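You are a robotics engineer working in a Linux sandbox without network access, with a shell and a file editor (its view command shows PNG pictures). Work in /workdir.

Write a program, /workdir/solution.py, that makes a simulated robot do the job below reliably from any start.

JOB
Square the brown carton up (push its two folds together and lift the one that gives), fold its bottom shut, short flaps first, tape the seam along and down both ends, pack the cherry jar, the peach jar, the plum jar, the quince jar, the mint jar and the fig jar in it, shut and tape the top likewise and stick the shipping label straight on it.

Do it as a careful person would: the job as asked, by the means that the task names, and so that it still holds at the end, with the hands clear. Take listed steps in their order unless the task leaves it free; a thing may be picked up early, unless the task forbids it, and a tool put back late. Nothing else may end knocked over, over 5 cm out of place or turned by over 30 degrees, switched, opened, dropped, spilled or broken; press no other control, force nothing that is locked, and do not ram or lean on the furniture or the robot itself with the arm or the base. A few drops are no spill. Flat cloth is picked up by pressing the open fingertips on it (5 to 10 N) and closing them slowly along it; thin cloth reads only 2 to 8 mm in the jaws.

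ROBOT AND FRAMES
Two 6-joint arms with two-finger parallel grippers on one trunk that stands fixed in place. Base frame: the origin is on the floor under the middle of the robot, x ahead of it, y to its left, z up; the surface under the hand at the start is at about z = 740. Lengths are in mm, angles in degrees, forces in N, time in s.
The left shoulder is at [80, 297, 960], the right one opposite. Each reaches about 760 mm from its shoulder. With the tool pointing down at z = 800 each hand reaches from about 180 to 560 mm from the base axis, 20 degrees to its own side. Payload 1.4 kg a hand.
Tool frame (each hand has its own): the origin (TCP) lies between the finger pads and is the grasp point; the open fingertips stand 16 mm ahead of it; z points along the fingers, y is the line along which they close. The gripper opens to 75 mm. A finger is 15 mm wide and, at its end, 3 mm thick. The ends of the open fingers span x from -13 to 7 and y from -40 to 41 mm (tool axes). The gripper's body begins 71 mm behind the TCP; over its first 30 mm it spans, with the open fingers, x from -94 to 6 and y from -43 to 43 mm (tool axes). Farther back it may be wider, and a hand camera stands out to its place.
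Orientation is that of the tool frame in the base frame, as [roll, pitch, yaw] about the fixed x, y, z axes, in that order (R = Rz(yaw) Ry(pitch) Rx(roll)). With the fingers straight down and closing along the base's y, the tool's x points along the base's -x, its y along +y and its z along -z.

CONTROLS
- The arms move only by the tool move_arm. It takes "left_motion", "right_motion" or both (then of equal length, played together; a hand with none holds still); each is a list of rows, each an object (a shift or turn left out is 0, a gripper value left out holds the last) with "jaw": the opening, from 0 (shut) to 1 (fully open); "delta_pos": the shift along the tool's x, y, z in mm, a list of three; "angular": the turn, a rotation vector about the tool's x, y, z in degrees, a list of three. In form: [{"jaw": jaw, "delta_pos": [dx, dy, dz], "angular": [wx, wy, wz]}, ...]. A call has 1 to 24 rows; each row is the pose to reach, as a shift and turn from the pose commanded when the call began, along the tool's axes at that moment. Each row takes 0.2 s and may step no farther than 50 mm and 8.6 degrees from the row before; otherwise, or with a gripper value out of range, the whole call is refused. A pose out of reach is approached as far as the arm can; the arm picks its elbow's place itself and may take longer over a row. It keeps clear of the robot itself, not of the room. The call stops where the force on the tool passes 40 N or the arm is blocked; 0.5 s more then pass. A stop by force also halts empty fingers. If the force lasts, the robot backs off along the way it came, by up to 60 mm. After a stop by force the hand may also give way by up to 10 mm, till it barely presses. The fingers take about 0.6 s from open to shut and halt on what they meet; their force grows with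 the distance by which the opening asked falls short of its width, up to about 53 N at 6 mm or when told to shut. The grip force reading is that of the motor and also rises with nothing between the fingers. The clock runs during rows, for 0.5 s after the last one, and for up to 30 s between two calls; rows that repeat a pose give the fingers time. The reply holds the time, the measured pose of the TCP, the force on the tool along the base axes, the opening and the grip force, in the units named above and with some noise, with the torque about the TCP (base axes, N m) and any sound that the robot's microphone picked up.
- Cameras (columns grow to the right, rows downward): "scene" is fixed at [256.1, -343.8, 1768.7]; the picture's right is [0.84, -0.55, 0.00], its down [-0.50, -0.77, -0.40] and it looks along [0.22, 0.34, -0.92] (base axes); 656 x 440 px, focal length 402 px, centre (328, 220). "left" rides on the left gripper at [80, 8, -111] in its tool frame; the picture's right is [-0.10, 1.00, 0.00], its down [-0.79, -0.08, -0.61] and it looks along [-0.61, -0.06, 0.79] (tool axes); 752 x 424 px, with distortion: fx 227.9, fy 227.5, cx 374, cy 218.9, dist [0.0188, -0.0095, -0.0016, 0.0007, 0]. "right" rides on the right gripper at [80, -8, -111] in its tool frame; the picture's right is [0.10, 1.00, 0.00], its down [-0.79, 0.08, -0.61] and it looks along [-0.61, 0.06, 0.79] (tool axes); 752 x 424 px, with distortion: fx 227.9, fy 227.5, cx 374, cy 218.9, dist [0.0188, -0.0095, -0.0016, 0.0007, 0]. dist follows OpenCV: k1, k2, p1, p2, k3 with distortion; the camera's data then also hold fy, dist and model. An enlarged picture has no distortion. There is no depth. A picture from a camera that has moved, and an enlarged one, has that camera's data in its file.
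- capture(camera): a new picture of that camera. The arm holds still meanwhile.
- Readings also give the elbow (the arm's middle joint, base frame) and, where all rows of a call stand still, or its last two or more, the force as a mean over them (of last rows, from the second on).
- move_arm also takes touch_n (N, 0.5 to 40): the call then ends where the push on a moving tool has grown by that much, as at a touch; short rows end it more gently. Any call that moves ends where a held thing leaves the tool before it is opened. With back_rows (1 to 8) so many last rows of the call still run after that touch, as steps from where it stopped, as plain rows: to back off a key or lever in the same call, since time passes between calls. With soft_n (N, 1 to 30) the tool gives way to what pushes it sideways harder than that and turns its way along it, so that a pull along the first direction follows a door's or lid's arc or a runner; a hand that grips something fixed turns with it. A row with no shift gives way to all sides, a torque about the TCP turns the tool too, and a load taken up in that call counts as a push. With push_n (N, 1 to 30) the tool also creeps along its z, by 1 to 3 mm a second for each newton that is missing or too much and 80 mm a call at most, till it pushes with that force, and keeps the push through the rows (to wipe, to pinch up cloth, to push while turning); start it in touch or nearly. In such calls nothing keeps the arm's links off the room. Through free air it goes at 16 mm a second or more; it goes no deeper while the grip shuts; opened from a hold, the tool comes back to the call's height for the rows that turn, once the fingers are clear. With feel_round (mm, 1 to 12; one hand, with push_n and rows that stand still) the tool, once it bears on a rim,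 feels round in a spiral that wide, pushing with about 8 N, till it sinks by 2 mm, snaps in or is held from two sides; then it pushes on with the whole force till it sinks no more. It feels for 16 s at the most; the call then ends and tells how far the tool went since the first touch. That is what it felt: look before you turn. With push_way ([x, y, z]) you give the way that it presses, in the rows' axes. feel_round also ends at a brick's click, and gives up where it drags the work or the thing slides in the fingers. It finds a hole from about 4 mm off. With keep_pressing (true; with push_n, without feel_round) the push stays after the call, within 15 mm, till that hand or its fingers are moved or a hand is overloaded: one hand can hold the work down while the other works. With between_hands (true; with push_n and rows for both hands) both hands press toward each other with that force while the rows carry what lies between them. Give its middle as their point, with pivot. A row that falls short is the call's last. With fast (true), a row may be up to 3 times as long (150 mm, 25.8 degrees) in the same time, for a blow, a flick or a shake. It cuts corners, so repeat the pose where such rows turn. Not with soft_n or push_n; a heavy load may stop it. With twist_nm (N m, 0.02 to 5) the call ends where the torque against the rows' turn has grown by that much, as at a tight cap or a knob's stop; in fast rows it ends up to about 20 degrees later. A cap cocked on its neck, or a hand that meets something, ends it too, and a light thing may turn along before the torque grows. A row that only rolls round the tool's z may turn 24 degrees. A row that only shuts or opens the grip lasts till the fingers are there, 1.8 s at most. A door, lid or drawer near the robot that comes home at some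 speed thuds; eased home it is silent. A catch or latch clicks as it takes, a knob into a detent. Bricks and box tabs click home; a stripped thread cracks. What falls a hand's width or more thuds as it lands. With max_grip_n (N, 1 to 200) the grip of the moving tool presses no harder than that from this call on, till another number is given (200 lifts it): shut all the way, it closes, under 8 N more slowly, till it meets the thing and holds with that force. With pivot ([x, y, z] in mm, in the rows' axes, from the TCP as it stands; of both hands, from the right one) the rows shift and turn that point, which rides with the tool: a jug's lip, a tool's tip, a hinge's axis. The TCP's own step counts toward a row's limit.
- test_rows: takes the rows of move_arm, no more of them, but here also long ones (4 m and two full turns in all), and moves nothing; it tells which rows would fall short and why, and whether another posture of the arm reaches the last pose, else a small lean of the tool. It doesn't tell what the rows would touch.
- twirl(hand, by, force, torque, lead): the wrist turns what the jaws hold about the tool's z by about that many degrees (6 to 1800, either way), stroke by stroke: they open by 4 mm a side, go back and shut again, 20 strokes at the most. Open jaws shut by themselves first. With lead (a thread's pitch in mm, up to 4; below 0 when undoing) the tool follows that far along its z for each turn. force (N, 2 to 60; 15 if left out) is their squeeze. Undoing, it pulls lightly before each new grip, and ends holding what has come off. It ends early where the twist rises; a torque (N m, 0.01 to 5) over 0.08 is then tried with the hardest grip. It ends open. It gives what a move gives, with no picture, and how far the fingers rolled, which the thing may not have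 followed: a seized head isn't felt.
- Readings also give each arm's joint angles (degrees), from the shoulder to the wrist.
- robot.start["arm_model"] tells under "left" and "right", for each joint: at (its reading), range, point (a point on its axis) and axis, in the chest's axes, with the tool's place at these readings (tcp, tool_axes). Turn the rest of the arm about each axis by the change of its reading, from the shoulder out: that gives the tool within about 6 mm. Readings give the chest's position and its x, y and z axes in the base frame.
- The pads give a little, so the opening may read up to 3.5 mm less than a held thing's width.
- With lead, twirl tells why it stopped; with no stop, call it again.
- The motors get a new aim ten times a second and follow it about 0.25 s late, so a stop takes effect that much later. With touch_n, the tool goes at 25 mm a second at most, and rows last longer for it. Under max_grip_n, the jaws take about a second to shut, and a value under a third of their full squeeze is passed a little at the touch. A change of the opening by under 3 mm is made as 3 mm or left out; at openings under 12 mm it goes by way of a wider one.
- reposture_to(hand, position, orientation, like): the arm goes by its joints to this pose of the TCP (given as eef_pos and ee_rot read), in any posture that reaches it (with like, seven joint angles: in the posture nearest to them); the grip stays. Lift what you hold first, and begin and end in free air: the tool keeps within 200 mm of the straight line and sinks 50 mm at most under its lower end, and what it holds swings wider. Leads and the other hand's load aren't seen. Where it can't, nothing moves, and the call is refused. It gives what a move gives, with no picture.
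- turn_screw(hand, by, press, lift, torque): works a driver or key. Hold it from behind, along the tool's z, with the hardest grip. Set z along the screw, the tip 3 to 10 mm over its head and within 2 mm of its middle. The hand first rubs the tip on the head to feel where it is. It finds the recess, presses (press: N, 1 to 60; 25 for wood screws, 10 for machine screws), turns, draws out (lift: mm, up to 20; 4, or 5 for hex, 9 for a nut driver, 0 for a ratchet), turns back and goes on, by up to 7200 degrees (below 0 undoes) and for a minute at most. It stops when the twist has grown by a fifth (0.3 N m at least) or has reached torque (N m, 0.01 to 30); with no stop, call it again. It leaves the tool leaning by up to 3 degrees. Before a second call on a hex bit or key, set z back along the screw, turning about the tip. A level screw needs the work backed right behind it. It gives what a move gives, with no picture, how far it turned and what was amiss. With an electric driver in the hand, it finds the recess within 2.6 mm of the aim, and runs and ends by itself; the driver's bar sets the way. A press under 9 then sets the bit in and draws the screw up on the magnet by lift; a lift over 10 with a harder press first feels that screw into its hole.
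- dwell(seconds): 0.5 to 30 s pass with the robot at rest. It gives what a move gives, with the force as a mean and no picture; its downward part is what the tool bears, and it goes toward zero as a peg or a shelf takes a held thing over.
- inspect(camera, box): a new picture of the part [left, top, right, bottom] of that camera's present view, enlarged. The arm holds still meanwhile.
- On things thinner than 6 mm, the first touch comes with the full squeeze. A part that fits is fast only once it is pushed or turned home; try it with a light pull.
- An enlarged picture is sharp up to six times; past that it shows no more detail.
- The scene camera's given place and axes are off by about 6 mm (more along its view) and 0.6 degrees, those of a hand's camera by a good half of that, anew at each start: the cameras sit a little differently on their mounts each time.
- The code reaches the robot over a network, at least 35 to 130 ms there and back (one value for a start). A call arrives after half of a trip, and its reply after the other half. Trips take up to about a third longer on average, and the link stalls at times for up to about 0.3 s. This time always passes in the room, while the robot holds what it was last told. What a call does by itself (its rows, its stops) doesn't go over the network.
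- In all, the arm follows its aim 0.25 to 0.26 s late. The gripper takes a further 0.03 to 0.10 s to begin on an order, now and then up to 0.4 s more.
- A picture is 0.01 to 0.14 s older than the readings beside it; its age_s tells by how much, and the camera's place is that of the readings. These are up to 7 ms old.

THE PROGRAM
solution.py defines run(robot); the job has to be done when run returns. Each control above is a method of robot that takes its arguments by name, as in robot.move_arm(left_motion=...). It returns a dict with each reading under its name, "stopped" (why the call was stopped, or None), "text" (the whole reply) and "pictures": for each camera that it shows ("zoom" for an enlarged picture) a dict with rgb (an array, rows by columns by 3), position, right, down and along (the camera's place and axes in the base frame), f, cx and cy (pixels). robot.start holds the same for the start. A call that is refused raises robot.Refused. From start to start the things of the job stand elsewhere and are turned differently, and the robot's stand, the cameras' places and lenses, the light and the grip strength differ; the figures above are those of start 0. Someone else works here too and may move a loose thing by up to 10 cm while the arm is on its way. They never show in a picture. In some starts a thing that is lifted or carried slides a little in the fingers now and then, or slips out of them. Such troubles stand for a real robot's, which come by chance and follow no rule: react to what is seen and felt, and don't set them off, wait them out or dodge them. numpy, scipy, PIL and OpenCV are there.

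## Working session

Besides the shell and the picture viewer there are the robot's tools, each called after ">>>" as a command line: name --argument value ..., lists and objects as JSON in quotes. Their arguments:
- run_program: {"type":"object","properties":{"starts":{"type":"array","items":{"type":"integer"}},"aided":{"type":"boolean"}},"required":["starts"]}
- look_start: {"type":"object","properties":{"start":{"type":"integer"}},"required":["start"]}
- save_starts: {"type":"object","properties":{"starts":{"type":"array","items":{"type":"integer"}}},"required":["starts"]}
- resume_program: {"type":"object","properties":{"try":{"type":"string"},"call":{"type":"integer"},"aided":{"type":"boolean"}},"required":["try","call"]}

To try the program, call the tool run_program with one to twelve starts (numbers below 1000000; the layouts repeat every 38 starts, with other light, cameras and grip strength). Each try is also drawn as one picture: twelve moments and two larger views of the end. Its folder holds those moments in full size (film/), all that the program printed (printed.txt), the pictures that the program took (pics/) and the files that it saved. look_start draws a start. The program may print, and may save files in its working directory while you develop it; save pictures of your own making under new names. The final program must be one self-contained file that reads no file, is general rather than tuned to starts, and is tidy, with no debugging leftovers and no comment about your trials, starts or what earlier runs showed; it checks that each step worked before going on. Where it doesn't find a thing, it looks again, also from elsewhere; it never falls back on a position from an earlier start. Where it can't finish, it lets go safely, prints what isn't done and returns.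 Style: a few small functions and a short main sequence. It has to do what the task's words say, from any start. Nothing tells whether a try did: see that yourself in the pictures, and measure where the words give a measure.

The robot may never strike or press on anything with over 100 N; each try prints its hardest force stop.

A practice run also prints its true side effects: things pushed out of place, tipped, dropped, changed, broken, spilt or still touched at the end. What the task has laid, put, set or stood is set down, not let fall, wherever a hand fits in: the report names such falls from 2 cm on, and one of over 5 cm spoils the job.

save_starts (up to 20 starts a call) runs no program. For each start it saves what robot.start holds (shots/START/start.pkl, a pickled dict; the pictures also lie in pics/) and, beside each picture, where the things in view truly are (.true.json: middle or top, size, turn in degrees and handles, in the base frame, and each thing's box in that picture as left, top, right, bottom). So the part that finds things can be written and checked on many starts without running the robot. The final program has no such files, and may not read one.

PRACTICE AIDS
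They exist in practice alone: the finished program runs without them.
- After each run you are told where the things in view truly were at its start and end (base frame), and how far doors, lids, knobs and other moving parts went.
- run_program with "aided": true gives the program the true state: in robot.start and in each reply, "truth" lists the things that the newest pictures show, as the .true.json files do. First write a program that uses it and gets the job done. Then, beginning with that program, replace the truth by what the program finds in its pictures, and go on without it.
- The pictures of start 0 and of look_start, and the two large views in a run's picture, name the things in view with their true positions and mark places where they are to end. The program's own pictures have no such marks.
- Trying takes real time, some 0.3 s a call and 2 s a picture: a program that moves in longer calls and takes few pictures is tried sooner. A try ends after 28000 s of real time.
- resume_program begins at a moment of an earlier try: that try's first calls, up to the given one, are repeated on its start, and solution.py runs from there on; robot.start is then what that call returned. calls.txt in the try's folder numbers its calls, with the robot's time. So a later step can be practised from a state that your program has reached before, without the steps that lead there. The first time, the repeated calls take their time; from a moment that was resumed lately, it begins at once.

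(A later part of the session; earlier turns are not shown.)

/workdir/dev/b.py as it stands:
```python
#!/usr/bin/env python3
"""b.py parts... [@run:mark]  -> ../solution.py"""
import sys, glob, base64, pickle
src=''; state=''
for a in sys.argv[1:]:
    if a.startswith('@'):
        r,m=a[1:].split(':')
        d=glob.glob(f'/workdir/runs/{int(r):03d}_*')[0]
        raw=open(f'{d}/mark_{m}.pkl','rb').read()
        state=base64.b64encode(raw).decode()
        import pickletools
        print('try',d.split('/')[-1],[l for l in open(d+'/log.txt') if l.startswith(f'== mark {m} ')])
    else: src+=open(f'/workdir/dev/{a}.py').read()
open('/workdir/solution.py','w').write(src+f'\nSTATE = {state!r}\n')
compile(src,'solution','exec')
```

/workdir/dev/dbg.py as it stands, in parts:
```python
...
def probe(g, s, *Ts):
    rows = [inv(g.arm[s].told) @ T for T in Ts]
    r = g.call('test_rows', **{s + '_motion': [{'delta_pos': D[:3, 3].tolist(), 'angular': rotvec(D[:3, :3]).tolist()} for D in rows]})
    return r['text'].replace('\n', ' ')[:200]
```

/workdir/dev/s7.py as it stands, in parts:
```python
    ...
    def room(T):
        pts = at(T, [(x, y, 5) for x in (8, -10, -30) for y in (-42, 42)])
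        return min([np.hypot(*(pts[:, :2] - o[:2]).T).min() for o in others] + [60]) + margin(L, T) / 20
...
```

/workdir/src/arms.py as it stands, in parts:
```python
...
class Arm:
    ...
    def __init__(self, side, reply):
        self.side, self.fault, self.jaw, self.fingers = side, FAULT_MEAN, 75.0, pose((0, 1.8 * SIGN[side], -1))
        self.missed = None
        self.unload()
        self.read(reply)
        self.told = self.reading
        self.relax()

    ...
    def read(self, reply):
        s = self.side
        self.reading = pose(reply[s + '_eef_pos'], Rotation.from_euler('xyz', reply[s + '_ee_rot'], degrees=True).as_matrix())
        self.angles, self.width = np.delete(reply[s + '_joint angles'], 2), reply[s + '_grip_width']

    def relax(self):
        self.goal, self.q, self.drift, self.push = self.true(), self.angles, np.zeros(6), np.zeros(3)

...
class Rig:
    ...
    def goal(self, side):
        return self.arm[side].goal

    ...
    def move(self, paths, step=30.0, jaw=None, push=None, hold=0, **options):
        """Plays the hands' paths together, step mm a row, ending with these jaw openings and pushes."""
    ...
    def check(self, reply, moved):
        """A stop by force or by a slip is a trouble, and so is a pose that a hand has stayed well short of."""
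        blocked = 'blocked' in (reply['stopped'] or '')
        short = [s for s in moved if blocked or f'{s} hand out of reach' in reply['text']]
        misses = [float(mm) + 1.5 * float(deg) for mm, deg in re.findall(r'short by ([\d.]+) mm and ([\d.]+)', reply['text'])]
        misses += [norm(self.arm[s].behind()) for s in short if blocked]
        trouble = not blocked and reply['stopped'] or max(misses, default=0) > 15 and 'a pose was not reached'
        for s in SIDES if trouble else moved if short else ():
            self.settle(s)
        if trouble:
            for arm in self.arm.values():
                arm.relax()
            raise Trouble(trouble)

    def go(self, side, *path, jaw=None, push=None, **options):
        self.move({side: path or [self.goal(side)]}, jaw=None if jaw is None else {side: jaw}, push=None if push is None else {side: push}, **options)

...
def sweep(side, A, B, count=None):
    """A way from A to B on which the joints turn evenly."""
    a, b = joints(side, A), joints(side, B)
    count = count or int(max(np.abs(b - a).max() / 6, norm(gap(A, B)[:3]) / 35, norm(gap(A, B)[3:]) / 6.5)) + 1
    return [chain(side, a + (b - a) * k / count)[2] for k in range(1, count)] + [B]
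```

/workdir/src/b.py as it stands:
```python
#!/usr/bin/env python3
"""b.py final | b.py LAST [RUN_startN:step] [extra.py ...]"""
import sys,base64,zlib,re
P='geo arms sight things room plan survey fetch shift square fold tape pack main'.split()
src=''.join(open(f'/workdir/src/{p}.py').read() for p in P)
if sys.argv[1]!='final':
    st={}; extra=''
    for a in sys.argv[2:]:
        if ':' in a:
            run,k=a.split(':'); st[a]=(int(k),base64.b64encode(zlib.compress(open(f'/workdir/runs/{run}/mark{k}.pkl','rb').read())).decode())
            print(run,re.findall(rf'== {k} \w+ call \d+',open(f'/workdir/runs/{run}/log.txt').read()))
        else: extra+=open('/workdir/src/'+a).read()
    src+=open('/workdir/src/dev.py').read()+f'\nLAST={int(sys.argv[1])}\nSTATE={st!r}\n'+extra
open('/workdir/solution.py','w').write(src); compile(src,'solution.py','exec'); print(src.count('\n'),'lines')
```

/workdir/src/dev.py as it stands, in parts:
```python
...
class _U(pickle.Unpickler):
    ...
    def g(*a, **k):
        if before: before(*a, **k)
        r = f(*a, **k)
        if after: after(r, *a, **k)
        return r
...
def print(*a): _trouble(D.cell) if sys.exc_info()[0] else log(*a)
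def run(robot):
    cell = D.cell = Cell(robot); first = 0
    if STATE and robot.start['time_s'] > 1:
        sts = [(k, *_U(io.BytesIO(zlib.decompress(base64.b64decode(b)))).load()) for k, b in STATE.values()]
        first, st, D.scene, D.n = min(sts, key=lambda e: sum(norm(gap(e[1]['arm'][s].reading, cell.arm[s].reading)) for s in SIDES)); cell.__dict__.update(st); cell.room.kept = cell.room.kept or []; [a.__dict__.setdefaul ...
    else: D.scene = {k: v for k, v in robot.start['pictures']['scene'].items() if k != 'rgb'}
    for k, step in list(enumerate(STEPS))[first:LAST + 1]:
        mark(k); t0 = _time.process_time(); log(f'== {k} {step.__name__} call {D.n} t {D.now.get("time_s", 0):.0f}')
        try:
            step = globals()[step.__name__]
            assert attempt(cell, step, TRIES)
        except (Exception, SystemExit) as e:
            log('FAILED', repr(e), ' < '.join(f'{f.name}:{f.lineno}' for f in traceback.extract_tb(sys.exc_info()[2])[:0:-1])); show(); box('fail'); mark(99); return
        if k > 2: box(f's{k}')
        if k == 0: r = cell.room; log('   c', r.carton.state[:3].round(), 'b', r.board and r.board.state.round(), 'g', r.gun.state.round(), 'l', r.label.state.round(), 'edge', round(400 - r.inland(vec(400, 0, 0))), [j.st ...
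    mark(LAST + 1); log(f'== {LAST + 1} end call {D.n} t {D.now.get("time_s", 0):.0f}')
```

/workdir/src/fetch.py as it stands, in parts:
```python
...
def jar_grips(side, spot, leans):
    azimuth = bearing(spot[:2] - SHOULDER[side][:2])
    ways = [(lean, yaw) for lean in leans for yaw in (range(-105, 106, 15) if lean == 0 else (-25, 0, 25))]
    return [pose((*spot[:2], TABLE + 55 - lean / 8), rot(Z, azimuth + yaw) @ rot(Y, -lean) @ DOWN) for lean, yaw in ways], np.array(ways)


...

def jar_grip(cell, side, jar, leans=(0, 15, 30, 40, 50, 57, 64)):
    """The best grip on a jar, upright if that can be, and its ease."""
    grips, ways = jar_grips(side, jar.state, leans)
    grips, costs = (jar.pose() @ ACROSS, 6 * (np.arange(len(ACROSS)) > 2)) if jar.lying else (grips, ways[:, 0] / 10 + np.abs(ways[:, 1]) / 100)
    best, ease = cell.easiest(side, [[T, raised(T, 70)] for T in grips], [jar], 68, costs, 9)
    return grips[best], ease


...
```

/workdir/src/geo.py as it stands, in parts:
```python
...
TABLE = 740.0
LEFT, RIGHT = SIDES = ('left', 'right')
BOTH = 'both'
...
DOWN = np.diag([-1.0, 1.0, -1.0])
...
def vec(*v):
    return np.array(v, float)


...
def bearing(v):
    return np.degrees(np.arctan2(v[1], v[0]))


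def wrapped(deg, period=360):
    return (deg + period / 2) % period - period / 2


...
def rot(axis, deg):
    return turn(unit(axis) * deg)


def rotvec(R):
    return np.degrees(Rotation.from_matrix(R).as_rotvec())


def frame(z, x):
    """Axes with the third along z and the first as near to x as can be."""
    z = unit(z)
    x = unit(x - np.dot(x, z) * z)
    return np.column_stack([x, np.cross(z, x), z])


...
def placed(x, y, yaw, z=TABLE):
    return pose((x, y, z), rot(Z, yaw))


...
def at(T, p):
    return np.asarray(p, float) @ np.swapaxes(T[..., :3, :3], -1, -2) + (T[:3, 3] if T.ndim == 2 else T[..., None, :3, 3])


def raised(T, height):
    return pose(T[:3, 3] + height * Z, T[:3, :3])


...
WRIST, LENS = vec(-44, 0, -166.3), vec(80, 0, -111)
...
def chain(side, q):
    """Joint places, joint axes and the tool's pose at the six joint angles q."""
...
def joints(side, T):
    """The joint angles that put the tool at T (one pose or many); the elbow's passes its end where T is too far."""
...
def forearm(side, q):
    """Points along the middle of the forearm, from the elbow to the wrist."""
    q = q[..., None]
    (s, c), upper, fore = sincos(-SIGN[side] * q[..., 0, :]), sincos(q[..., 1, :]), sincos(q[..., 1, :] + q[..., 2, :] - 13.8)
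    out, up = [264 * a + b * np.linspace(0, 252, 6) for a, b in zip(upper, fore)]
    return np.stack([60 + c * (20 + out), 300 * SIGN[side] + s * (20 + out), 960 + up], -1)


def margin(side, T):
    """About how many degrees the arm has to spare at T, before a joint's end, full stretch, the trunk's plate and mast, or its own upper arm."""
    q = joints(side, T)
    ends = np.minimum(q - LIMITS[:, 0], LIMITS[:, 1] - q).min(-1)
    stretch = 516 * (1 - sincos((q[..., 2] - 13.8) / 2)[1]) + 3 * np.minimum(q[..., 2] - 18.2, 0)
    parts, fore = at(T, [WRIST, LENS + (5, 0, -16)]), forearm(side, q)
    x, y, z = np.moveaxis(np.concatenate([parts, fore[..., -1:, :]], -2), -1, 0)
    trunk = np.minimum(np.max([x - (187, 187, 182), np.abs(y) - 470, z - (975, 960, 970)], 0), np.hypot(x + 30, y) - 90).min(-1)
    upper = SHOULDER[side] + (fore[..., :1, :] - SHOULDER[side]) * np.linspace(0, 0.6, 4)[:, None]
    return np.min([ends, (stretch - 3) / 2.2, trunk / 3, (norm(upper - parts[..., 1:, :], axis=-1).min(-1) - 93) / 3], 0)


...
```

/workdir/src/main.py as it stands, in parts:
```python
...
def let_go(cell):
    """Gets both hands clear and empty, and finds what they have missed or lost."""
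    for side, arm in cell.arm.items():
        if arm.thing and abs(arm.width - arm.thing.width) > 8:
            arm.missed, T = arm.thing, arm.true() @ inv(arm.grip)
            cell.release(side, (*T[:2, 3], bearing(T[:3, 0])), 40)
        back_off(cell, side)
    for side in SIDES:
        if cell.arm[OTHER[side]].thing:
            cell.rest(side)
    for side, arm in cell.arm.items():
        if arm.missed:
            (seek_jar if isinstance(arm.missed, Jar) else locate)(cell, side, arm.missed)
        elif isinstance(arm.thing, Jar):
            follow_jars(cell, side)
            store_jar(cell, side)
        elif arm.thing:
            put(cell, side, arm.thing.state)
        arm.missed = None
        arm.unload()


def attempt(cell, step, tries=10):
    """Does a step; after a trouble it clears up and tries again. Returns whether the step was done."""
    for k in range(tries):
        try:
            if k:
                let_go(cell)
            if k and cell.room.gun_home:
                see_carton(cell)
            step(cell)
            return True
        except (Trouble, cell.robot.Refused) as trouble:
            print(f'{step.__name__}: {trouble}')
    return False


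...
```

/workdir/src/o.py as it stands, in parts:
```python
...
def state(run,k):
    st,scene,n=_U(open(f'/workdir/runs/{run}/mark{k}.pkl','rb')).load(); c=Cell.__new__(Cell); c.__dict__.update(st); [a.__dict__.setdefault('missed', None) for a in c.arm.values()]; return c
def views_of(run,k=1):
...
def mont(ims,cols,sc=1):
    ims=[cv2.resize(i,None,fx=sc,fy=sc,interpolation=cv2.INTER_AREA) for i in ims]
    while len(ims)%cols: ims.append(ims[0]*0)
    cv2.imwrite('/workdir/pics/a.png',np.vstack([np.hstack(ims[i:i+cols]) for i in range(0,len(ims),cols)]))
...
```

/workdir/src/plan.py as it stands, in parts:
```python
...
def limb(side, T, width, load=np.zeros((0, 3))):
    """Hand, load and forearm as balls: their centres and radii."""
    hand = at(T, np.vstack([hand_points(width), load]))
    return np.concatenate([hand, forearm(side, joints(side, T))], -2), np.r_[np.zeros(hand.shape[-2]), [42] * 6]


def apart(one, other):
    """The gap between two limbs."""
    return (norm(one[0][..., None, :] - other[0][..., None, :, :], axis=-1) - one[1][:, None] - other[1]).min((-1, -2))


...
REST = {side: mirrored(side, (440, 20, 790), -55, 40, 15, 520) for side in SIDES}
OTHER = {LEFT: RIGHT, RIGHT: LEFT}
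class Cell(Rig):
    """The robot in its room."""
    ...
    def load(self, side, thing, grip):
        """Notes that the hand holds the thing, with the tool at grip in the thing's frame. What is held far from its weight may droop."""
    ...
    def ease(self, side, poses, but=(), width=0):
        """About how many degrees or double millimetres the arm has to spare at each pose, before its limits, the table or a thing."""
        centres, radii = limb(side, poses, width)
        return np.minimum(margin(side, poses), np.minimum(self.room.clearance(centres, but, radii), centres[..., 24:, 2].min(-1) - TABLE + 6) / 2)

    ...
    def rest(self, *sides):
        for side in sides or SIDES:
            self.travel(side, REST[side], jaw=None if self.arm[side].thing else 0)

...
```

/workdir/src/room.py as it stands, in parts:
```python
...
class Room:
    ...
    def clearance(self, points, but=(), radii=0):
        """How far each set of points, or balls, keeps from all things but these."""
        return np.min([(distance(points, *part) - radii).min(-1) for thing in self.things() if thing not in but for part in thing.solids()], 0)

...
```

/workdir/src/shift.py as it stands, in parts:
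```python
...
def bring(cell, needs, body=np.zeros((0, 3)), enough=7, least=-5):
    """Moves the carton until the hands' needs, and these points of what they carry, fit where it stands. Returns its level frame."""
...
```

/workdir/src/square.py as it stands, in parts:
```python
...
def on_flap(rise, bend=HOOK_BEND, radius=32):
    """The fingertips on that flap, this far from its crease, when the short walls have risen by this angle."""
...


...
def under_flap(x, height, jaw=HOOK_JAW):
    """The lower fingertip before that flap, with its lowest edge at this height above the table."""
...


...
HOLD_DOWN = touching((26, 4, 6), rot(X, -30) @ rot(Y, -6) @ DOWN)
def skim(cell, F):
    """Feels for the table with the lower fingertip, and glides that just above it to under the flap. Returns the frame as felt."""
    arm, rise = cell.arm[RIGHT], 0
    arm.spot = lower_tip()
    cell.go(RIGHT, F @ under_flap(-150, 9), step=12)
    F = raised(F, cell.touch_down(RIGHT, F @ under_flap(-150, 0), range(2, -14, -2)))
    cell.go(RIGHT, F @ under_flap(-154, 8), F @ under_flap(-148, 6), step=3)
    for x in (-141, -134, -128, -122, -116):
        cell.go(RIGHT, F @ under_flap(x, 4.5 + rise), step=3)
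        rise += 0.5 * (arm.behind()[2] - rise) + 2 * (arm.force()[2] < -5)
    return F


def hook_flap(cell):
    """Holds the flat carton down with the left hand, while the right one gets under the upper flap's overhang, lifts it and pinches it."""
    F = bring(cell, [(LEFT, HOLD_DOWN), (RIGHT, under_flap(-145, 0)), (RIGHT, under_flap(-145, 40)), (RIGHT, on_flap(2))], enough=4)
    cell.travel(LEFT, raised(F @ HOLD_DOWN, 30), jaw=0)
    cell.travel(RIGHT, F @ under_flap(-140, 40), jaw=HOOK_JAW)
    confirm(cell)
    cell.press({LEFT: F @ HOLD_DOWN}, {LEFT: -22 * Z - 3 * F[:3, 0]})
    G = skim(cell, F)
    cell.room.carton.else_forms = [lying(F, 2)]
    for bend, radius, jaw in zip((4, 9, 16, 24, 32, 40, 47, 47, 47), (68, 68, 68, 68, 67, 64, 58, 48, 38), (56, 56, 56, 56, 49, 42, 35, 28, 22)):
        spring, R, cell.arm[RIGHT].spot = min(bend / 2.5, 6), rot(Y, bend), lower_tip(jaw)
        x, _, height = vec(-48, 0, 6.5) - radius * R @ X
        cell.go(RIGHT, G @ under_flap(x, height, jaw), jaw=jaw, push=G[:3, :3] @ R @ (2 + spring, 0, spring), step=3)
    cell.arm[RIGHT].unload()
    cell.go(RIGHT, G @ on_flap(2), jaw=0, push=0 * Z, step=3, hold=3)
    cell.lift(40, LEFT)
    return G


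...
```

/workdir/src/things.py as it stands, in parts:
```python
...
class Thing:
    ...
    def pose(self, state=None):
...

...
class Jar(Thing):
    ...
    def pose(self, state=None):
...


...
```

```bash
cd /workdir/src; grep -A28 "^\[143\]" ../runs/103_start19/stops.txt | cut -c1-330 | grep -v "^left"; sed -n 138,146p ../runs/103_start19/calls.txt | cut -c1-200; cat shift.py
```

```text
[143] time_s: 300.1
right_eef_pos: [367.3, -235.9, 786.3]
right_ee_rot: [-125.3, 11.8, -50.0]
right_force: [-9.0, -4.9, 10.2]
right_ft_torque: [-0.26, 0.78, -0.11]
right_grip_width: 56.2
right_grip_force: 0.0
right_joint angles: [-1.5, 26.8, 0.0, 167.3, -57.3, 51.0, -109.4]
right_elbow: [198.7, -304.2, 1196.0]
right joints allow a turn about the tool's z of: [240.0, 0.0]
chest position: [-0.4, 0.2, 960.0]
chest axes: [[1.0, 0.0001, 0.0006], [-0.0001, 1.0, -0.0001], [-0.0006, 0.0001, 1.0]]
stops so far: 1, the hardest at 45 N
stopped in row 3 (right hand): the force on the tool passed its limit at 45 N (the readings are from after the stop); the commanded pose is now the measured one
{'left': (array([ 0.6,  2.5,  2.5,  8.1,  6. , -2.5]), array([34.9, 67.6, 55.7, 26.8, 76.1, 64.3])), 'right': (array([ 0.5, -2.6, -0.8,  3.5,  0.9, -0.4]), array([  -1.5,   26.8,  167.3,  -57.3,   51. , -109.4]))}
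[162] time_s: 331.2
138 293.8 s capture
139 294.0 s capture
140 295.9 s move_arm
141 297.2 s move_arm
142 298.6 s move_arm
143 300.1 s move_arm
144 300.9 s reposture_to
145 301.7 s reposture_to
146 301.8 s inspect


# ---------------------------------------------------------------- moving the carton

OUT = np.array([-Y, X, Y, -X])
HUG_SPOT = vec(5, 0, 16)
HUG_AXES = {side: frame(-0.72 * k * Y - 0.69 * Z, -X) @ rot(Y, -7) for side, k in SIGN.items()}
HUG_OUT = {side: k * HUG_AXES[side][1] for side, k in SIGN.items()}


def level(carton):
    """The level frame at the carton's middle that all work on it is given in."""
    return placed(*carton.state[:3], carton.pose()[2, 3])


def shell(carton):
    """Points on the carton in its level frame, and on the ground that it needs to turn on."""
    points = skin(*carton.bounds()) @ carton.axes.T
    return np.vstack([points, disc(0, 0, points[:, 2].min(), min(norm(points[:, :2], axis=1).max(), 135))])


def drags():
    """Holds with a fingertip of each hand pressed on the flat carton."""
    return [{side: pose((0, 0, 0), rot(Z, a)) @ touching((0, k * min(108 / (abs(sincos(a)[0]) + 0.01), 130), 5 - k), rot(X, -22 * k) @ rot(Y, -lean) @ DOWN)
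             for side, k in SIGN.items()} for a in (-80, -60, -40, -20, 0, 20, 40) for lean in (5, 22)]


def pinch(k, lean):
    return pose(76.7 * OUT[k] + 88 * Z, rot(Y, -lean) @ DOWN)


def pinches(carton):
    """Holds on one of the long flaps that stand up."""
    return [{side: pinch(k, lean)} for k in (0, 2) if abs(carton.state[4 + k]) < 25 for side in SIDES for lean in (10, 25, 38, -15, -35)]


def hugs(yaw, middle, swings):
    """Holds between both hands' fingertips on the long walls or, at a yaw of 90, the short ones; the wrists stand back by each pair of swings."""
    return [{side: pose((0, 0, 0), rot(Z, yaw)) @ held(middle + k * (115.5 if yaw else 80.5) * Y, rot(Y, swing) @ HUG_AXES[side], HUG_SPOT)
             for (side, k), swing in zip(SIGN.items(), pair)} for pair in swings]


def drag(cell, hold, path):
    for side, T in hold.items():
        cell.travel(side, raised(path[0] @ T, 30), jaw=0)
    confirm(cell)
    cell.press({side: path[0] @ T for side, T in hold.items()}, dict.fromkeys(hold, -7 * Z))
    cell.move({side: path[0] @ T for side, T in hold.items()}, push={side: 4 * unit((path[-1] @ T - path[0] @ T)[:3, 3] + 1e-6) - 7 * Z for side, T in hold.items()})
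    cell.move({side: [F @ T for F in path] for side, T in hold.items()}, step=12, hold=2)
    cell.lift(40, *hold)


def carry(cell, hold, path):
    (side, T), = hold.items()
    cell.travel(side, raised(path[0] @ T, 70), jaw=64)
    confirm(cell)
    cell.go(side, path[0] @ T, step=15)
    cell.grip(side, 0)
    cell.go(side, *[raised(F @ T, 3) for F in path], path[-1] @ T, step=15)
    for _ in range(3):
        cell.go(side, push=cell.arm[side].push + 0.3 * cell.arm[side].behind() * (1, 1, 0), hold=1)
    cell.go(side, push=0 * Z, hold=1)
    cell.grip(side, 30)
    cell.go(side, raised(cell.goal(side), 70))


def hug(cell, hold, path):
    def both(places, off=0, force=0, **options):
        cell.move({side: [F @ T @ pose(off * HUG_OUT[side]) for F in places] for side, T in hold.items()},
                  push={side: -force * (places[-1] @ T)[:3, :3] @ HUG_OUT[side] for side, T in hold.items()}, **options)

    for side, T in hold.items():
        cell.travel(side, path[0] @ T @ pose(35 * HUG_OUT[side]), jaw=0)
        cell.arm[side].spot = HUG_SPOT
    confirm(cell)
    both(path[:1], 3, step=10)
    both(path[:1] * 4, force=15)
    both(path, force=15, step=15)
    both(path[-1:] * 4)
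    both(path[-1:], 35, step=10)
    for arm in cell.arm.values():
        arm.unload()


def carton_place(cell, needs, body, z, feet, spots=None):
    """The best place near the carton's present one for these needs, or the best of these spots, and its ease."""
    carton = cell.room.carton
    if spots is None:
        spots = grid(np.arange(270, 600, 15), np.arange(-200, 201, 20), np.arange(-112.5, 38, 7.5) + 60 * carton.axes[2, 1].round())
        spots = carton_place(cell, needs, body, z, feet, spots)[0] + spread((10, 20, 5), (5, 10, 2.5))
    costs = norm(spots[:, :2] - carton.state[:2], axis=1) / 80 + np.abs(spots[:, 2] - carton.state[2]) / 30
    return cell.best_place(spots, z, needs, body, [carton], feet, costs)


def footing(carton):
    return 0.75 * skin(*carton.bounds()) @ carton.axes.T


def ways_to_move(carton):
    """The movers and holds that suit the carton as it is. An open tube would fold up in a hug."""
    if carton.state[3] > 172:
        return [(drag, hold) for hold in drags()]
    shut, swings = max(carton.state[[4, 6]].min(), carton.state[8]) > 40, grid(*[(-50, -35, -20, -5, 15)] * 2)
    middles = [(0, vec(0, 0, -60))] if carton.axes[2, 2] < 0.5 else [(0, 0 * X), (0, -35 * X), (0, 35 * X), (0, -70 * X), (90, 0 * X)]
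    return [(carry, hold) for hold in pinches(carton)] + [(hug, hold) for yaw, middle in middles for hold in hugs(yaw, middle, swings) if shut]


def plan_shift(cell, ways, needs, body, then=()):
    """The way that takes the carton to the best place for the needs and for these further moves: mover, hold, place and ease."""
    carton, F, plans = cell.room.carton, level(cell.room.carton), []
    for mover, hold in ways:
        near = [(side, P) for side, T in hold.items() for P in (T, T @ pose(35 * HUG_OUT[side]) if mover is hug else raised(T, 70))]
        first = min(cell.ease(side, F @ T, [carton]) for side, T in near)
        if first > 0:
            held_needs = near + [(side, move @ T) for side, T in hold.items() for move in then]
            place, ease = carton_place(cell, needs + held_needs, body, F[2, 3], footing(carton))
            plans.append((mover, hold, place, min(ease, 3 * first + 2)))
            if plans[-1][3] > 14:
                break
    return max(plans + [(None, None, None, -np.inf)], key=lambda plan: plan[3] + (plan[0] is carry))


def path_to(carton, place):
    return list(frames(np.linspace(carton.state[:3], place, 9), level(carton)[2, 3]))


def bring(cell, needs, body=np.zeros((0, 3)), enough=7, least=-5):
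    """Moves the carton until the hands' needs, and these points of what they carry, fit where it stands. Returns its level frame."""
    carton, miss = cell.room.carton, 0
    for tries_left in range(4, -1, -1):
        ease = carton_place(cell, needs, np.vstack([body, 0 * Z]), level(carton)[2, 3], footing(carton), carton.state[None, :3])[1]
        if ease > enough or not tries_left:
            break
        mover, hold, place, better = plan_shift(cell, ways_to_move(carton), needs, np.vstack([body, shell(carton)]))
        if better < ease + 2 or better < 2 < ease:
            break
        aim = place + miss
        mover(cell, hold, path_to(carton, aim))
        carton.state[:3] = aim
        see_carton(cell)
        miss = 0.7 * np.clip(aim - carton.state[:3], (-20, -20, -6), (20, 20, 6))
    if ease < least:
        raise Trouble('there is no room to work on the carton')
    return level(carton)


def resting(F, points):
    """The pose F, raised or lowered until the lowest of these points in it is on the table."""
    return raised(F, TABLE - at(F, points)[:, 2].min())


def tumble(carton, axle):
    """The poses, in the carton's level frame, through which it swings a quarter turn about this rising axle, hangs, and is set down."""
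    points = corners(*carton.bounds()) @ carton.axes.T
    poses = [raised(resting(held(axle, rot(Y, angle), axle), points), -level(carton)[2, 3]) for angle in range(0, 91, 5)]
    heights = np.array([at(P, axle)[2] for P in poses])
    swing = [raised(P, lift) for P, lift in zip(poses, np.maximum.accumulate(heights) - heights + np.linspace(8, 14, len(poses)))]
    return swing + swing[-1:] * 8 + [raised(poses[-1], 20), raised(poses[-1], 8), raised(poses[-1], -3)]


def tip_over(cell):
    """Turns the carton a quarter turn away from the robot. It is held behind its centre of mass, so that its weight swings it the same way."""
    carton = cell.room.carton
    lying = carton.axes[2, 2] < 0.5
    axle = vec(-30, 0, 0) if lying else vec(-28, 0, -12)
    holds, moves = hugs(0, axle, ((-62, -40), (-55, -48), (-45, -58), (-35, -35))), tumble(carton, axle)
    bring(cell, [(side, T @ pose(off * HUG_OUT[side])) for side, T in holds[1].items() for off in (0, 35)], enough=2 if lying else 7)
    body = np.vstack([at(move, shell(carton)) for move in moves[::6] + moves[-1:]])
    _, hold, place, ease = plan_shift(cell, [(hug, hold) for hold in holds], [], body, [moves[10], moves[18], moves[-1]])
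    if ease < 0:
        raise Trouble('there is no room to turn the carton over')
    path = path_to(carton, place)
    end, form = (*(path[-1] @ moves[-1])[:2, 3], place[2]), carton.state[3:]
    carton.else_forms = [(np.eye(3), np.r_[end, form]), (rot(Y, 90), np.r_[end, form]), (np.eye(3), np.r_[end, 180 - form[0], form[[5, 8, 7, 6, 1, 4, 3, 2]]])]
    hug(cell, hold, [path[0], *[raised(F, 8) for F in path], *[path[-1] @ move for move in moves]])
    carton.axes, carton.state = carton.else_forms.pop(1 + lying)
    see_carton(cell)


def turn_over(cell):
    for _ in range(4):
        if cell.room.carton.state[8] < 45:
            tip_over(cell)
    if cell.room.carton.state[8] < 45:
        raise Trouble('the carton does not turn over')
```

```bash
cd /workdir/src; cat > x1.py <<'E'
def run(robot):
    cell = Cell(robot); out = []
    cell.move({s: sweep(s, cell.goal(s), REST[s]) for s in SIDES}, step=45)
    cell.go(LEFT, *sweep(LEFT, cell.goal(LEFT), pose((300, 320, 900), DOWN)), step=45, jaw=68)
    A = cell.arm[LEFT].told
    for x, y in ((200, 300), (218, 285), (224, 360), (240, 250), (240, 320), (260, 300), (215, 400), (230, 200)):
        for lean in (-30, -15, 0):
            for yaw in range(-105, 106, 15):
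                T = pose((x, y, 795), rot(Z, bearing(vec(x - 60, y - 300)) + yaw) @ rot(Y, -lean) @ DOWN)
                m = margin(LEFT, T)
                if m < -6: continue
                rows = [{'jaw': .9, 'delta_pos': D[:3, 3].tolist(), 'angular': rotvec(D[:3, :3]).tolist()} for D in (inv(A) @ raised(T, 70), inv(A) @ T)]
                t = robot.test_rows(left_motion=rows)['text']
                out.append((T, t))
    pickle.dump(out, open('probe.pkl', 'wb'))
E
./b.py 0 x1.py
```

```text
2222 lines
```

>>> run_program --starts '[18]' --aided true

```text
start 18: the program ran to its end; ended at 22 s after 304 calls; force stops 0; side effects: none; picture: runs/106_start18/film.png
truly, at the start (base frame, mm): brown carton middle [390.0, 160.0, 742.0], turned -90.0 degrees; cherry jar middle [403.0, 326.0, 770.0], turned -178.0 degrees; brown carton inside top [350.0, 160.0, 818.0], turned -90.0 degrees; peach jar middle [448.0, 518.0, 770.0], turned -76.0 degrees; plum jar middle [218.0, 285.0, 770.0], turned 2.0 degrees; quince jar middle [574.0, 468.0, 770.0], turned 13.0 degrees; mint jar middle [346.0, 539.0, 770.0], turned 162.0 degrees; fig jar middle [596.0, 334.0, 770.0], turned -74.0 degrees; shipping label middle [475.0, -340.0, 815.0], turned -90.0 degrees; brown carton back bottom flap middle [306.0, 10.0, 751.0], turned to 0.0 degrees (shut 90.0, open 0.0); brown carton back wall middle [390.0, 10.0, 751.0], turned to 178.0 degrees (shut 90.0, open 0.0); brown carton left bottom flap middle [310.0, 195.0, 748.0], turned to 0.0 degrees (shut 90.0, open 0.0); brown carton front bottom flap middle [306.0, 160.0, 742.0], turned to 0.0 degrees (shut 90.0, open 0.0); brown carton left wall middle [390.0, 195.0, 748.0], turned to 2.0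 degrees (shut 90.0, open 0.0); brown carton back top flap middle [474.0, 10.0, 751.0], turned to 0.0 degrees (shut 90.0, open 0.0); red tape gun middle [399.0, -196.0, 769.0], turned 10.0 degrees
truly, at the end (base frame, mm): brown carton middle [390.0, 160.0, 742.0], turned -90.0 degrees; cherry jar middle [403.0, 326.0, 770.0], turned -178.0 degrees; brown carton inside top [350.0, 160.0, 818.0], turned -90.0 degrees; peach jar middle [448.0, 518.0, 770.0], turned -76.0 degrees; plum jar middle [218.0, 285.0, 770.0], turned 2.0 degrees; quince jar middle [574.0, 468.0, 770.0], turned 13.0 degrees; mint jar middle [346.0, 539.0, 770.0], turned 162.0 degrees; fig jar middle [596.0, 334.0, 770.0], turned -74.0 degrees; shipping label middle [475.0, -340.0, 815.0], turned -90.0 degrees; brown carton left bottom flap middle [310.0, 195.0, 748.0], turned to 0.0 degrees (shut 90.0, open 0.0); brown carton left wall middle [390.0, 195.0, 748.0], turned to 2.0 degrees (shut 90.0, open 0.0); brown carton front bottom flap middle [306.0, 160.0, 742.0], turned to 0.0 degrees (shut 90.0, open 0.0); brown carton left top flap middle [470.0, 195.0, 748.0], turned to 0.0 degrees (shut 90.0, open 0.0); brown carton front top flap middle [474.0, 160.0, 742.0], turned to 0.0 degrees (shut 90.0, open 0.0); brown carton back bottom flap middle [306.0, 10.0, 751.0], turned to 0.0 degrees (shut 90.0, open 0.0); red tape gun middle [399.0, -196.0, 769.0], turned 10.0 degrees
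truly, parts that move: brown carton back bottom flap turns from 90 (shut) to 0 (open) degrees: 0 at the start, 0 to 0 on the way, 0 at the end; brown carton back wall turns from 90 (shut) to 0 (open) degrees: 178 at the start, 178 to 178 on the way, 178 at the end; brown carton left bottom flap turns from 90 (shut) to 0 (open) degrees: 0 at the start, 0 to 0 on the way, 0 at the end; brown carton front bottom flap turns from 90 (shut) to 0 (open) degrees: 0 at the start, 0 to 0 on the way, 0 at the end; brown carton left wall turns from 90 (shut) to 0 (open) degrees: 2 at the start, 2 to 2 on the way, 2 at the end; brown carton back top flap turns from 90 (shut) to 0 (open) degrees: 0 at the start, 0 to 0 on the way, 0 at the end; brown carton left top flap turns from 90 (shut) to 0 (open) degrees: 0 at the start, 0 to 0 on the way, 0 at the end; brown carton front top flap turns from 90 (shut) to 0 (open) degrees: 0 at the start, 0 to 0 on the way, 0 at the end
```

```bash
cd /workdir/src; cat > /tmp/t7.py <<'E'
from o import *
P=pickle.load(open('/workdir/runs/106_start18/probe.pkl','rb')); print(len(P)); import collections
print(collections.Counter(re.sub(r'[\d.]+','N',t)[:170] for T,t in P).most_common(8))
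rows=collections.defaultdict(list)
for T,t in P:
    q=joints(LEFT,T); lean=round(np.degrees(np.arccos(-T[2,2]))); sh=re.findall(r'row 2[^\n]*?short by ([\d.]+)',t)
    yaw=round(wrapped(bearing(-T[:2,0])-bearing(T[:2,3]-(60,300))))
    rows[(*T[:2,3].astype(int).tolist(),lean)].append(f"{yaw}:{margin(LEFT,T):.0f}"+(f"X{float(sh[0]):.0f}" if sh else '')+('b' if 'body' in t else ''))
for k,v in rows.items(): print(k,' '.join(v))
E
python3 -c "exec(open('/tmp/t7.py').read())"
```

```text
302
[('every row is in reach', 220), ("left hand would fall short: row N (row N: the arm would meet the robot's body; short by N mm and N degrees; no clear posture reaches the last pose from here; it does with", 54), ("left hand would fall short: row N (row N: the arm would meet the robot's body; short by N mm and N degrees; no clear posture reaches the last pose from here)", 16), ("left hand would fall short: row N, N (row N: the arm would meet the robot's body; short by N mm and N degrees; no clear posture reaches the last pose from here)", 11), ("left hand would fall short: row N (row N: the arm would meet the robot's body; short by N mm and N degrees; another posture of the arm reaches the last pose)", 1)]
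(200, 300, 30) -90:4b -75:3b -60:3X67b -45:2 -30:1 -15:1 0:1 15:1 30:1 45:2 60:3X68b 75:3b 90:4b
(200, 300, 15) -105:-3b -90:4X70b -75:0X69b -60:-4X51b 60:-4X51b 75:0X69b 90:4b 105:-3b
(200, 300, 0) -105:1b -90:4b -75:-3X69b 75:-3X70b 90:4b 105:1b
(218, 285, 30) -105:-4X67b -90:7X66b -75:10X14b -60:9 -45:8 -30:8 -15:7 0:7 15:7 30:7 45:8 60:8 75:9 90:10X26b 105:4X66b
(218, 285, 15) -105:0X55b -90:8X47b -75:8X17b -60:4 -45:-0 -30:-3 -15:-5 15:-6 30:-5 45:-2 60:1 75:5 90:9X20b 105:6X51b
(218, 285, 0) -105:5X42b -90:9X31b -75:6X23b -60:-1X15b 75:0X17b 90:8X23b 105:8X36b
(224, 360, 30) -105:12 -90:11 -75:10 -60:10 -45:9 -30:9 -15:9 0:9 15:10 30:10 45:11 60:12 75:9X59b 90:1X63b 105:-4X66b
(224, 360, 15) -105:11 -90:7 -75:3 -60:-0 -45:-3 -30:-4 -15:-4 0:-3 15:-1 30:2 45:5 60:10 75:10X39b 90:3X49b 105:-4X52b
(224, 360, 0) -105:10X7b -90:3 -75:-4 30:-6 45:0 60:7 75:11X20b 90:7X34b 105:4X39b
(240, 250, 30) -105:-3X65b -90:7X66b -75:17 -60:17 -45:16 -30:15 -15:15 0:14 15:14 30:14 45:15 60:15 75:16 90:17 105:18
(240, 250, 15) -105:3X41b -90:10X38b -75:17 -60:14 -45:10 -30:6 -15:4 0:2 15:1 30:2 45:3 60:6 75:9 90:13 105:18
(240, 250, 0) -105:10X22b -90:14X13b -75:18 -60:11 -45:4 -30:-2 60:-3 75:3 90:10 105:17
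(240, 320, 30) -105:12 -90:17 -75:16 -60:16 -45:15 -30:15 -15:14 0:14 15:15 30:15 45:16 60:16 75:17 90:13 105:3X67b
(240, 320, 15) -105:13 -90:16 -75:12 -60:8 -45:5 -30:3 -15:1 0:1 15:2 30:4 45:7 60:11 75:15 90:15 105:7X39b
(240, 320, 0) -105:15 -90:15 -75:7 -60:1 -45:-4 30:-5 45:-0 60:6 75:13 90:16 105:12X18b
(260, 300, 30) -105:14 -90:24 -75:23 -60:23 -45:22 -30:21 -15:19 0:19 15:19 30:21 45:22 60:23 75:23 90:24 105:14
(260, 300, 15) -105:17 -90:24 -75:20 -60:16 -45:13 -30:10 -15:8 0:8 15:8 30:10 45:13 60:16 75:20 90:24 105:17
(260, 300, 0) -105:21 -90:24 -75:17 -60:10 -45:4 -30:-0 -15:-3 0:-4 15:-3 30:-0 45:4 60:10 75:17 90:24 105:21
(215, 400, 30) -105:8 -90:8 -75:7 -60:6 -45:6 -30:6 -15:6 0:7 15:7 30:8 45:9X22b 60:9X48b 75:10X68b 90:11X67b 105:4X68b
(215, 400, 15) -105:4X19b -90:0 -75:-3 -60:-5 0:-4 15:-2 30:2 45:6X25b 60:8X41b 75:4X56b 90:1X59b 105:-4X60b
(215, 400, 0) -105:4X28b -90:0X13b -75:-4 30:-4X20b 45:3X31b 60:9X32b 75:5X46b 90:1X49b 105:-2X48b
(230, 200, 30) -75:4X66b -60:14 -45:13 -30:13 -15:12 0:11 15:11 30:11 45:11 60:11 75:12 90:13 105:13
(230, 200, 15) -105:-6X50b -90:-0X46b -75:7X41b -60:14 -45:10 -30:6 -15:3 0:0 15:-1 30:-2 45:-2 60:0 75:3 90:6 105:10
(230, 200, 0) -105:4X32b -90:7X31b -75:10X22b -60:14 -45:7 -30:0 -15:-6 75:-6 90:-0 105:7
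```

```bash
cd /workdir/src; cat > /tmp/t8.py <<'E'
from o import *
P=pickle.load(open('/workdir/runs/106_start18/probe.pkl','rb'))
B=[];G=[]
for T,t in P:
    sh=re.findall(r'row 2[^\n]*?short by ([\d.]+)',t)
    if sh and float(sh[0])<60: B.append(raised(T,float(sh[0])))
    elif 'every' in t: G+= [T,raised(T,70)]
def pts(T):
    q=joints(LEFT,T); p,A,_=chain(LEFT,q); return dict(el=p[2],j4=p[3],j5=p[4],j6=p[5],wr=at(T,WRIST),cam=at(T,LENS+(5,0,-16)),cam2=at(T,(108,0,-150)),q=q)
for T in B[::2]: print(' '.join(f'{k}{v.round().astype(int)}' for k,v in pts(T).items() if k in('el','j4','j5','cam','q')).replace('  ',' '))
for k in ('el','j4','j5','cam','cam2'):
    b=np.array([pts(T)[k] for T in B]); g=np.array([pts(T)[k] for T in G]); print(k,b.min(0),b.max(0),g.min(0),g.max(0))
E
python3 -c "exec(open('/tmp/t8.py').read())"
```

```text
el[ 73 295 1224] j4[ 257 220 1068] j5[243 226 995] cam[175 343 991] q[ 22 -1 143 50 99 -37]
el[ 148 233 1208] j4[261 148 999] j5[238 165 931] cam[216 295 961] q[ 37 20 140 43 110 -39]
el[ 26 325 1217] j4[ 193 202 1073] j5[188 205 999] cam[235 331 995] q[ 37 -14 152 46 104 -73]
el[ 98 278 1223] j4[ 243 194 1034] j5[232 201 961] cam[210 334 957] q[ 30  5 147 37 102 -49]
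el[ 25 283 1217] j4[ 209 372 1069] j5[204 369 995] cam[226 236 991] q[-26 -13 153 44 76 73]
el[ 25 313 1218] j4[ 214 241 1066] j5[214 241 992] cam[226 370 953] q[ 21 -12 153 39 90 -75]
el[ 61 300 1223] j4[ 236 245 1050] j5[236 245 976] cam[183 362 937] q[ 17 -4 151 33 90 -48]
el[ 31 295 1219] j4[ 222 329 1058] j5[222 329 984] cam[210 200 945] q[-10 -11 154 37 90 75]
el[ 112 361 1217] j4[ 231 502 1045] j5[213 481 976] cam[ 225 350 1006] q[-50 13 134 55 69 41]
el[ 64 304 1224] j4[ 201 447 1067] j5[195 440 993] cam[241 314 989] q[-46 -3 145 45 77 63]
el[ 52 299 1223] j4[ 228 316 1042] j5[228 316 968] cam[216 445 929] q[ -6 -6 155 31 90 -90]
el[ 42 288 1221] j4[ 209 401 1069] j5[209 401 995] cam[253 280 956] q[-34 -9 150 39 90 76]
el[ 57 302 1223] j4[ 200 174 1059] j5[197 176 985] cam[265 292 981] q[ 42 -5 149 39 105 -78]
el[ 51 305 1222] j4[ 218 212 1057] j5[218 212 983] cam[283 323 944] q[ 29 -7 151 35 90 -91]
el[ 54 296 1223] j4[ 212 402 1057] j5[209 400 983] cam[258 274 979] q[-34 -6 151 39 75 77]
el[ 154 414 1191] j4[ 262 545 1005] j5[241 519 939] cam[213 390 969] q[-50 29 123 56 77 24]
el[ 77 302 1224] j4[ 245 319 1037] j5[241 319 963] cam[200 447 959] q[ -6 -1 152 32 105 -78]
el[ 98 347 1221] j4[ 220 497 1058] j5[211 485 985] cam[217 351 981] q[-51  9 135 47 80 41]
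el[ 64 306 1224] j4[ 173 479 1077] j5[ 169 472 1003] cam[242 359 999] q[-58 -3 142 47 76 64]
el[ 68 303 1224] j4[ 239 363 1048] j5[239 363 974] cam[169 471 935] q[-19 -3 150 32 90 -77]
el[ 76 314 1224] j4[ 224 443 1066] j5[224 443 992] cam[197 317 953] q[-41  0 142 38 90 37]
el[ 54 294 1222] j4[ 202 442 1081] j5[ 202 442 1007] cam[241 319 968] q[-45 -6 144 42 90 63]
el[ 36 275 1218] j4[ 182 430 1083] j5[ 182 430 1009] cam[278 343 970] q[-47 -12 148 44 90 91]
el[ 76 277 1224] j4[ 191 120 1064] j5[187 126 990] cam[255 242 986] q[ 54  2 141 43 104 -66]
el[ 54 306 1222] j4[ 199 169 1067] j5[199 169 993] cam[291 260 954] q[ 43 -6 148 38 90 -92]
el[ 78 284 1224] j4[ 218 158 1057] j5[218 158 983] cam[253 282 944] q[ 42  1 144 35 90 -63]
el [   4.   233.5 1191.3] [ 153.8  413.6 1224. ] [   7.7  175.2 1165.3] [ 245.9  420.2 1224. ]
j4 [171.  108.7 999.3] [ 262.1  546.9 1084.3] [229.6  54.4 981.1] [ 418.3  532.9 1105.3]
j5 [168.6 117.6 931. ] [ 242.8  521.1 1010.3] [221.7  78.7 917. ] [ 381.3  507.9 1031.3]
cam [168.9 200.4 929. ] [ 290.6  480.9 1006.5] [152.  118.1 922. ] [ 282.   457.1 1017.5]
cam2 [156.5 177.5 952. ] [ 307.   502.8 1037.9] [135.   95.9 945. ] [ 288.   472.5 1048.9]
```

```bash
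cd /workdir/src; cat >> /tmp/t8.py <<'E'
print('----')
B=np.array(B);G=np.array(G)
def link(T,k):
    q=joints(LEFT,T).copy(); p,A,_=chain(LEFT,q)
    if k==6: return T
    if k==5: return pose(p[4],frame(A[5],A[4]))
    if k==4: return pose(p[4],frame(p[3]-p[4],A[4]))
from scipy.optimize import least_squares
rng=np.random.default_rng(0)
for k in (6,5,4):
    b=np.array([link(T,k) for T in B]); g=np.array([link(T,k) for T in G]); res=[]
    def d(F,x):
        p=at(F,np.array([x[:3],x[:3]*(1,-1,1)])); e=p[...,[0,2]]-x[3:5]
        return (norm(np.maximum(e,0),axis=-1)+np.minimum(e.max(-1),0)).min(-1)-x[5]
    for _ in range(60):
        x0=np.r_[rng.normal(size=3)*60+(WRIST if k==6 else 0),rng.uniform(80,180),rng.uniform(880,960),30]
        r=least_squares(lambda x:np.r_[d(b,x),np.minimum(d(g,x),0),.01*(x[5]-30)],x0,loss='soft_l1'); res.append((r.cost,r.x))
    c,x=min(res,key=lambda e:e[0]); print(k,round(c),x,d(b,x).round().astype(int),d(g,x).min())
E
python3 -c "exec(open('/tmp/t8.py').read())" | sed -n '/----/,$p'
```

```text
----
6 94 [-21.1   0.  -74.5 180.  876.1  46.5] [ 7  7  1 -3  1  1 -2 -4  2  0 -3 -2  1  0 -3 -1  4  1 -1 -3 -1 -2 -1 -1  1  8  5  8  5  7  0 -8  1 -2 -4  1  0  0  0  0  0 -4  2  2 -1 -5 -3  1 -3  0  0] 1.0403630870435592
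5 158 [  -9.2    0.  -118.9  170.   838.3   51.6] [14 14  0 -5  0  1 -1 -5  1  0 -2  2  9  7 -1 -1  6  1 -1 -5 -2 -3 -2 -4 -4  5 -4  1  1 -1  1 -5  2  2 -2  2  1  8 11 11  7 -1  4  4  1 -7 -5  0 -9 -5 -3] -1.8942466288148978
4 249 [-33.8   0.8 -20.6 160.9 943.3  37.2] [ 24  24   8  -2   1   0   2  -5  -2   3  -2   1   7   4  -3   0   0   0  -3  -3  -4  -2   0   0 -12  -1  -4   2  -9  -2  17  -6   8  11   1   5   6   6  10  13  10   3   9  10   8  -5  -7  -2  -5  -2   0] -8.680698935912346
```

```bash
cd /workdir/src; ./e <<'E'
sub('geo.py','parts, fore = at(T, [WRIST, LENS + (5, 0, -16)]), forearm(side, q)','parts, fore = at(T, [(-21, 0, -75), WRIST, LENS + (5, 0, -16)]), forearm(side, q)')
sub('geo.py','x - (187, 187, 182), np.abs(y) - 470, z - (975, 960, 970)]','x - (228, 187, 187, 182), np.abs(y) - 470, z - (922, 975, 960, 970)]')
sub('geo.py','parts[..., 1:, :]','parts[..., 2:, :]')
sub('fetch.py',"(range(-105, 106, 15) if lean == 0 else (-25, 0, 25))","(range(-105, 106, 15) if lean <= 0 else (-25, 0, 25))")
sub('fetch.py',"TABLE + 55 - lean / 8)","TABLE + 55 - abs(lean) / 8)")
sub('fetch.py',"leans=(0, 15, 30, 40, 50, 57, 64)","leans=(0, 15, 30, 40, 50, 57, 64, -15, -30)")
sub('fetch.py',"ways[:, 0] / 10 + np.abs(ways[:, 1]) / 100)","np.abs(ways) @ (0.1, 0.01))")
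sub('arms.py',"        self.missed = None\n","        self.missed, self.barred = None, []\n")
sub('arms.py',"""        if trouble:
            for arm in self.arm.values():
                arm.relax()""","""        if trouble:
            for arm in self.arm.values():
                arm.barred += [arm.goal] * (arm.side in short)
                arm.relax()""")
sub('plan.py','''before its limits, the table or a thing."""
        centres, radii = limb(side, poses, width)
        return np.minimum(margin(side, poses), np.minimum(self.room.clearance(centres, but, radii), centres[..., 24:, 2].min(-1) - TABLE + 6) / 2)''','''before its limits, the table, a thing or a pose that it failed to reach."""
        (centres, radii), marks = limb(side, poses, width), [0 * Z, WRIST, LENS]
        barred = [norm(at(poses, marks) - at(T, marks), axis=-1).max(-1) / 3 - 12 for T in self.arm[side].barred]
        return np.min([margin(side, poses), self.room.clearance(centres, but, radii) / 2, (centres[..., 24:, 2].min(-1) - TABLE + 6) / 2, *barred], 0)''')
sub('main.py','''    for k in range(tries):
        try:''','''    for arm in cell.arm.values():
        arm.barred.clear()
    for k in range(tries):
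        try:''')
sub('main.py','''    for side in SIDES:
        if cell.arm[OTHER[side]].thing:
            cell.rest(side)
''','''    for side in (RIGHT, LEFT):
        with suppress(Trouble):
            if not cell.arm[side].thing and not cell.arm[side].missed:
                cell.rest(side)
''')
sub('square.py','''F @ under_flap(-150, 9), step=12)''','''F @ under_flap(-150, 14), step=12)''')
sub('square.py','range(2, -14, -2)','range(10, -14, -2)')
sub('square.py',"""    F = bring(cell, [(LEFT, HOLD_DOWN), (RIGHT, under_flap(-145, 0)), (RIGHT, under_flap(-145, 40)), (RIGHT, on_flap(2))], enough=4)
""","""    hooks = under_flap(-145, 0), under_flap(-145, 40), on_flap(2)
    F = bring(cell, [(LEFT, HOLD_DOWN), *[(RIGHT, T) for T in hooks], *[(BOTH, (HOLD_DOWN, T)) for T in hooks]], enough=4)
""")
sub('dev.py',"[a.__dict__.setdefault('missed', None) for a in cell.arm.values()]","[(a.__dict__.setdefault('missed', None), a.__dict__.setdefault('barred', [])) for a in cell.arm.values()]")
sub('o.py',"[a.__dict__.setdefault('missed', None) for a in c.arm.values()]","[(a.__dict__.setdefault('missed', None), a.__dict__.setdefault('barred', [])) for a in c.arm.values()]")
E
cat > /tmp/t9.py <<'E'
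from o import *
for st in [(494,216,-21),(474,-119,19),(415,-56,-11),(440,-40,0),(392,85,0),(460,100,-15)]:
    F=placed(*st,746.1); print(st,[apart(limb(LEFT,F@HOLD_DOWN,0),limb(RIGHT,F@T,0)).round() for T in (under_flap(-145,0),under_flap(-145,40),on_flap(2))],[apart(limb(LEFT,raised(F@HOLD_DOWN,30),0),limb(RIGHT,F@T,56)).round() for T in (under_flap(-140,40),)])
P=pickle.load(open('/workdir/runs/106_start18/probe.pkl','rb'))
print(sorted(round(min(margin(LEFT,T),margin(LEFT,raised(T,70)))) for T,t in P if 'every' not in t)[-10:], sum(margin(LEFT,T)>3 for T,t in P if 'every' in t))
mont([cv2.imread('/workdir/runs/103_start13/v1_3.jpg'),cv2.resize(cv2.imread('/workdir/runs/103_start22/tr1.jpg'),(752,424))],2)
E
python3 -c "exec(open('/tmp/t9.py').read())"; grep -A22 "^\[139\]" ../runs/103_start22/stops.txt | grep "joint ang\|elbow\|eef"
```

```text
(494, 216, -21) [np.float64(104.0), np.float64(73.0), np.float64(70.0)] [np.float64(80.0)]
(474, -119, 19) [np.float64(104.0), np.float64(103.0), np.float64(70.0)] [np.float64(87.0)]
(415, -56, -11) [np.float64(104.0), np.float64(103.0), np.float64(70.0)] [np.float64(87.0)]
(440, -40, 0) [np.float64(104.0), np.float64(103.0), np.float64(70.0)] [np.float64(87.0)]
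(392, 85, 0) [np.float64(104.0), np.float64(103.0), np.float64(70.0)] [np.float64(87.0)]
(460, 100, -15) [np.float64(104.0), np.float64(103.0), np.float64(70.0)] [np.float64(87.0)]
[-1, 0, 0, 0, 0, 0, 0, 0, 1, 2] 140
left_eef_pos: [521.3, 215.1, 798.1]
left_joint angles: [1.9, 72.9, 0.0, 35.0, 76.7, 61.1, -17.0]
left_elbow: [332.1, 290.8, 1038.1]
right_eef_pos: [418.2, 90.1, 925.6]
right_joint angles: [58.3, 44.2, 0.0, 64.5, 42.6, 120.4, -24.1]
right_elbow: [167.3, -126.0, 1149.1]
```

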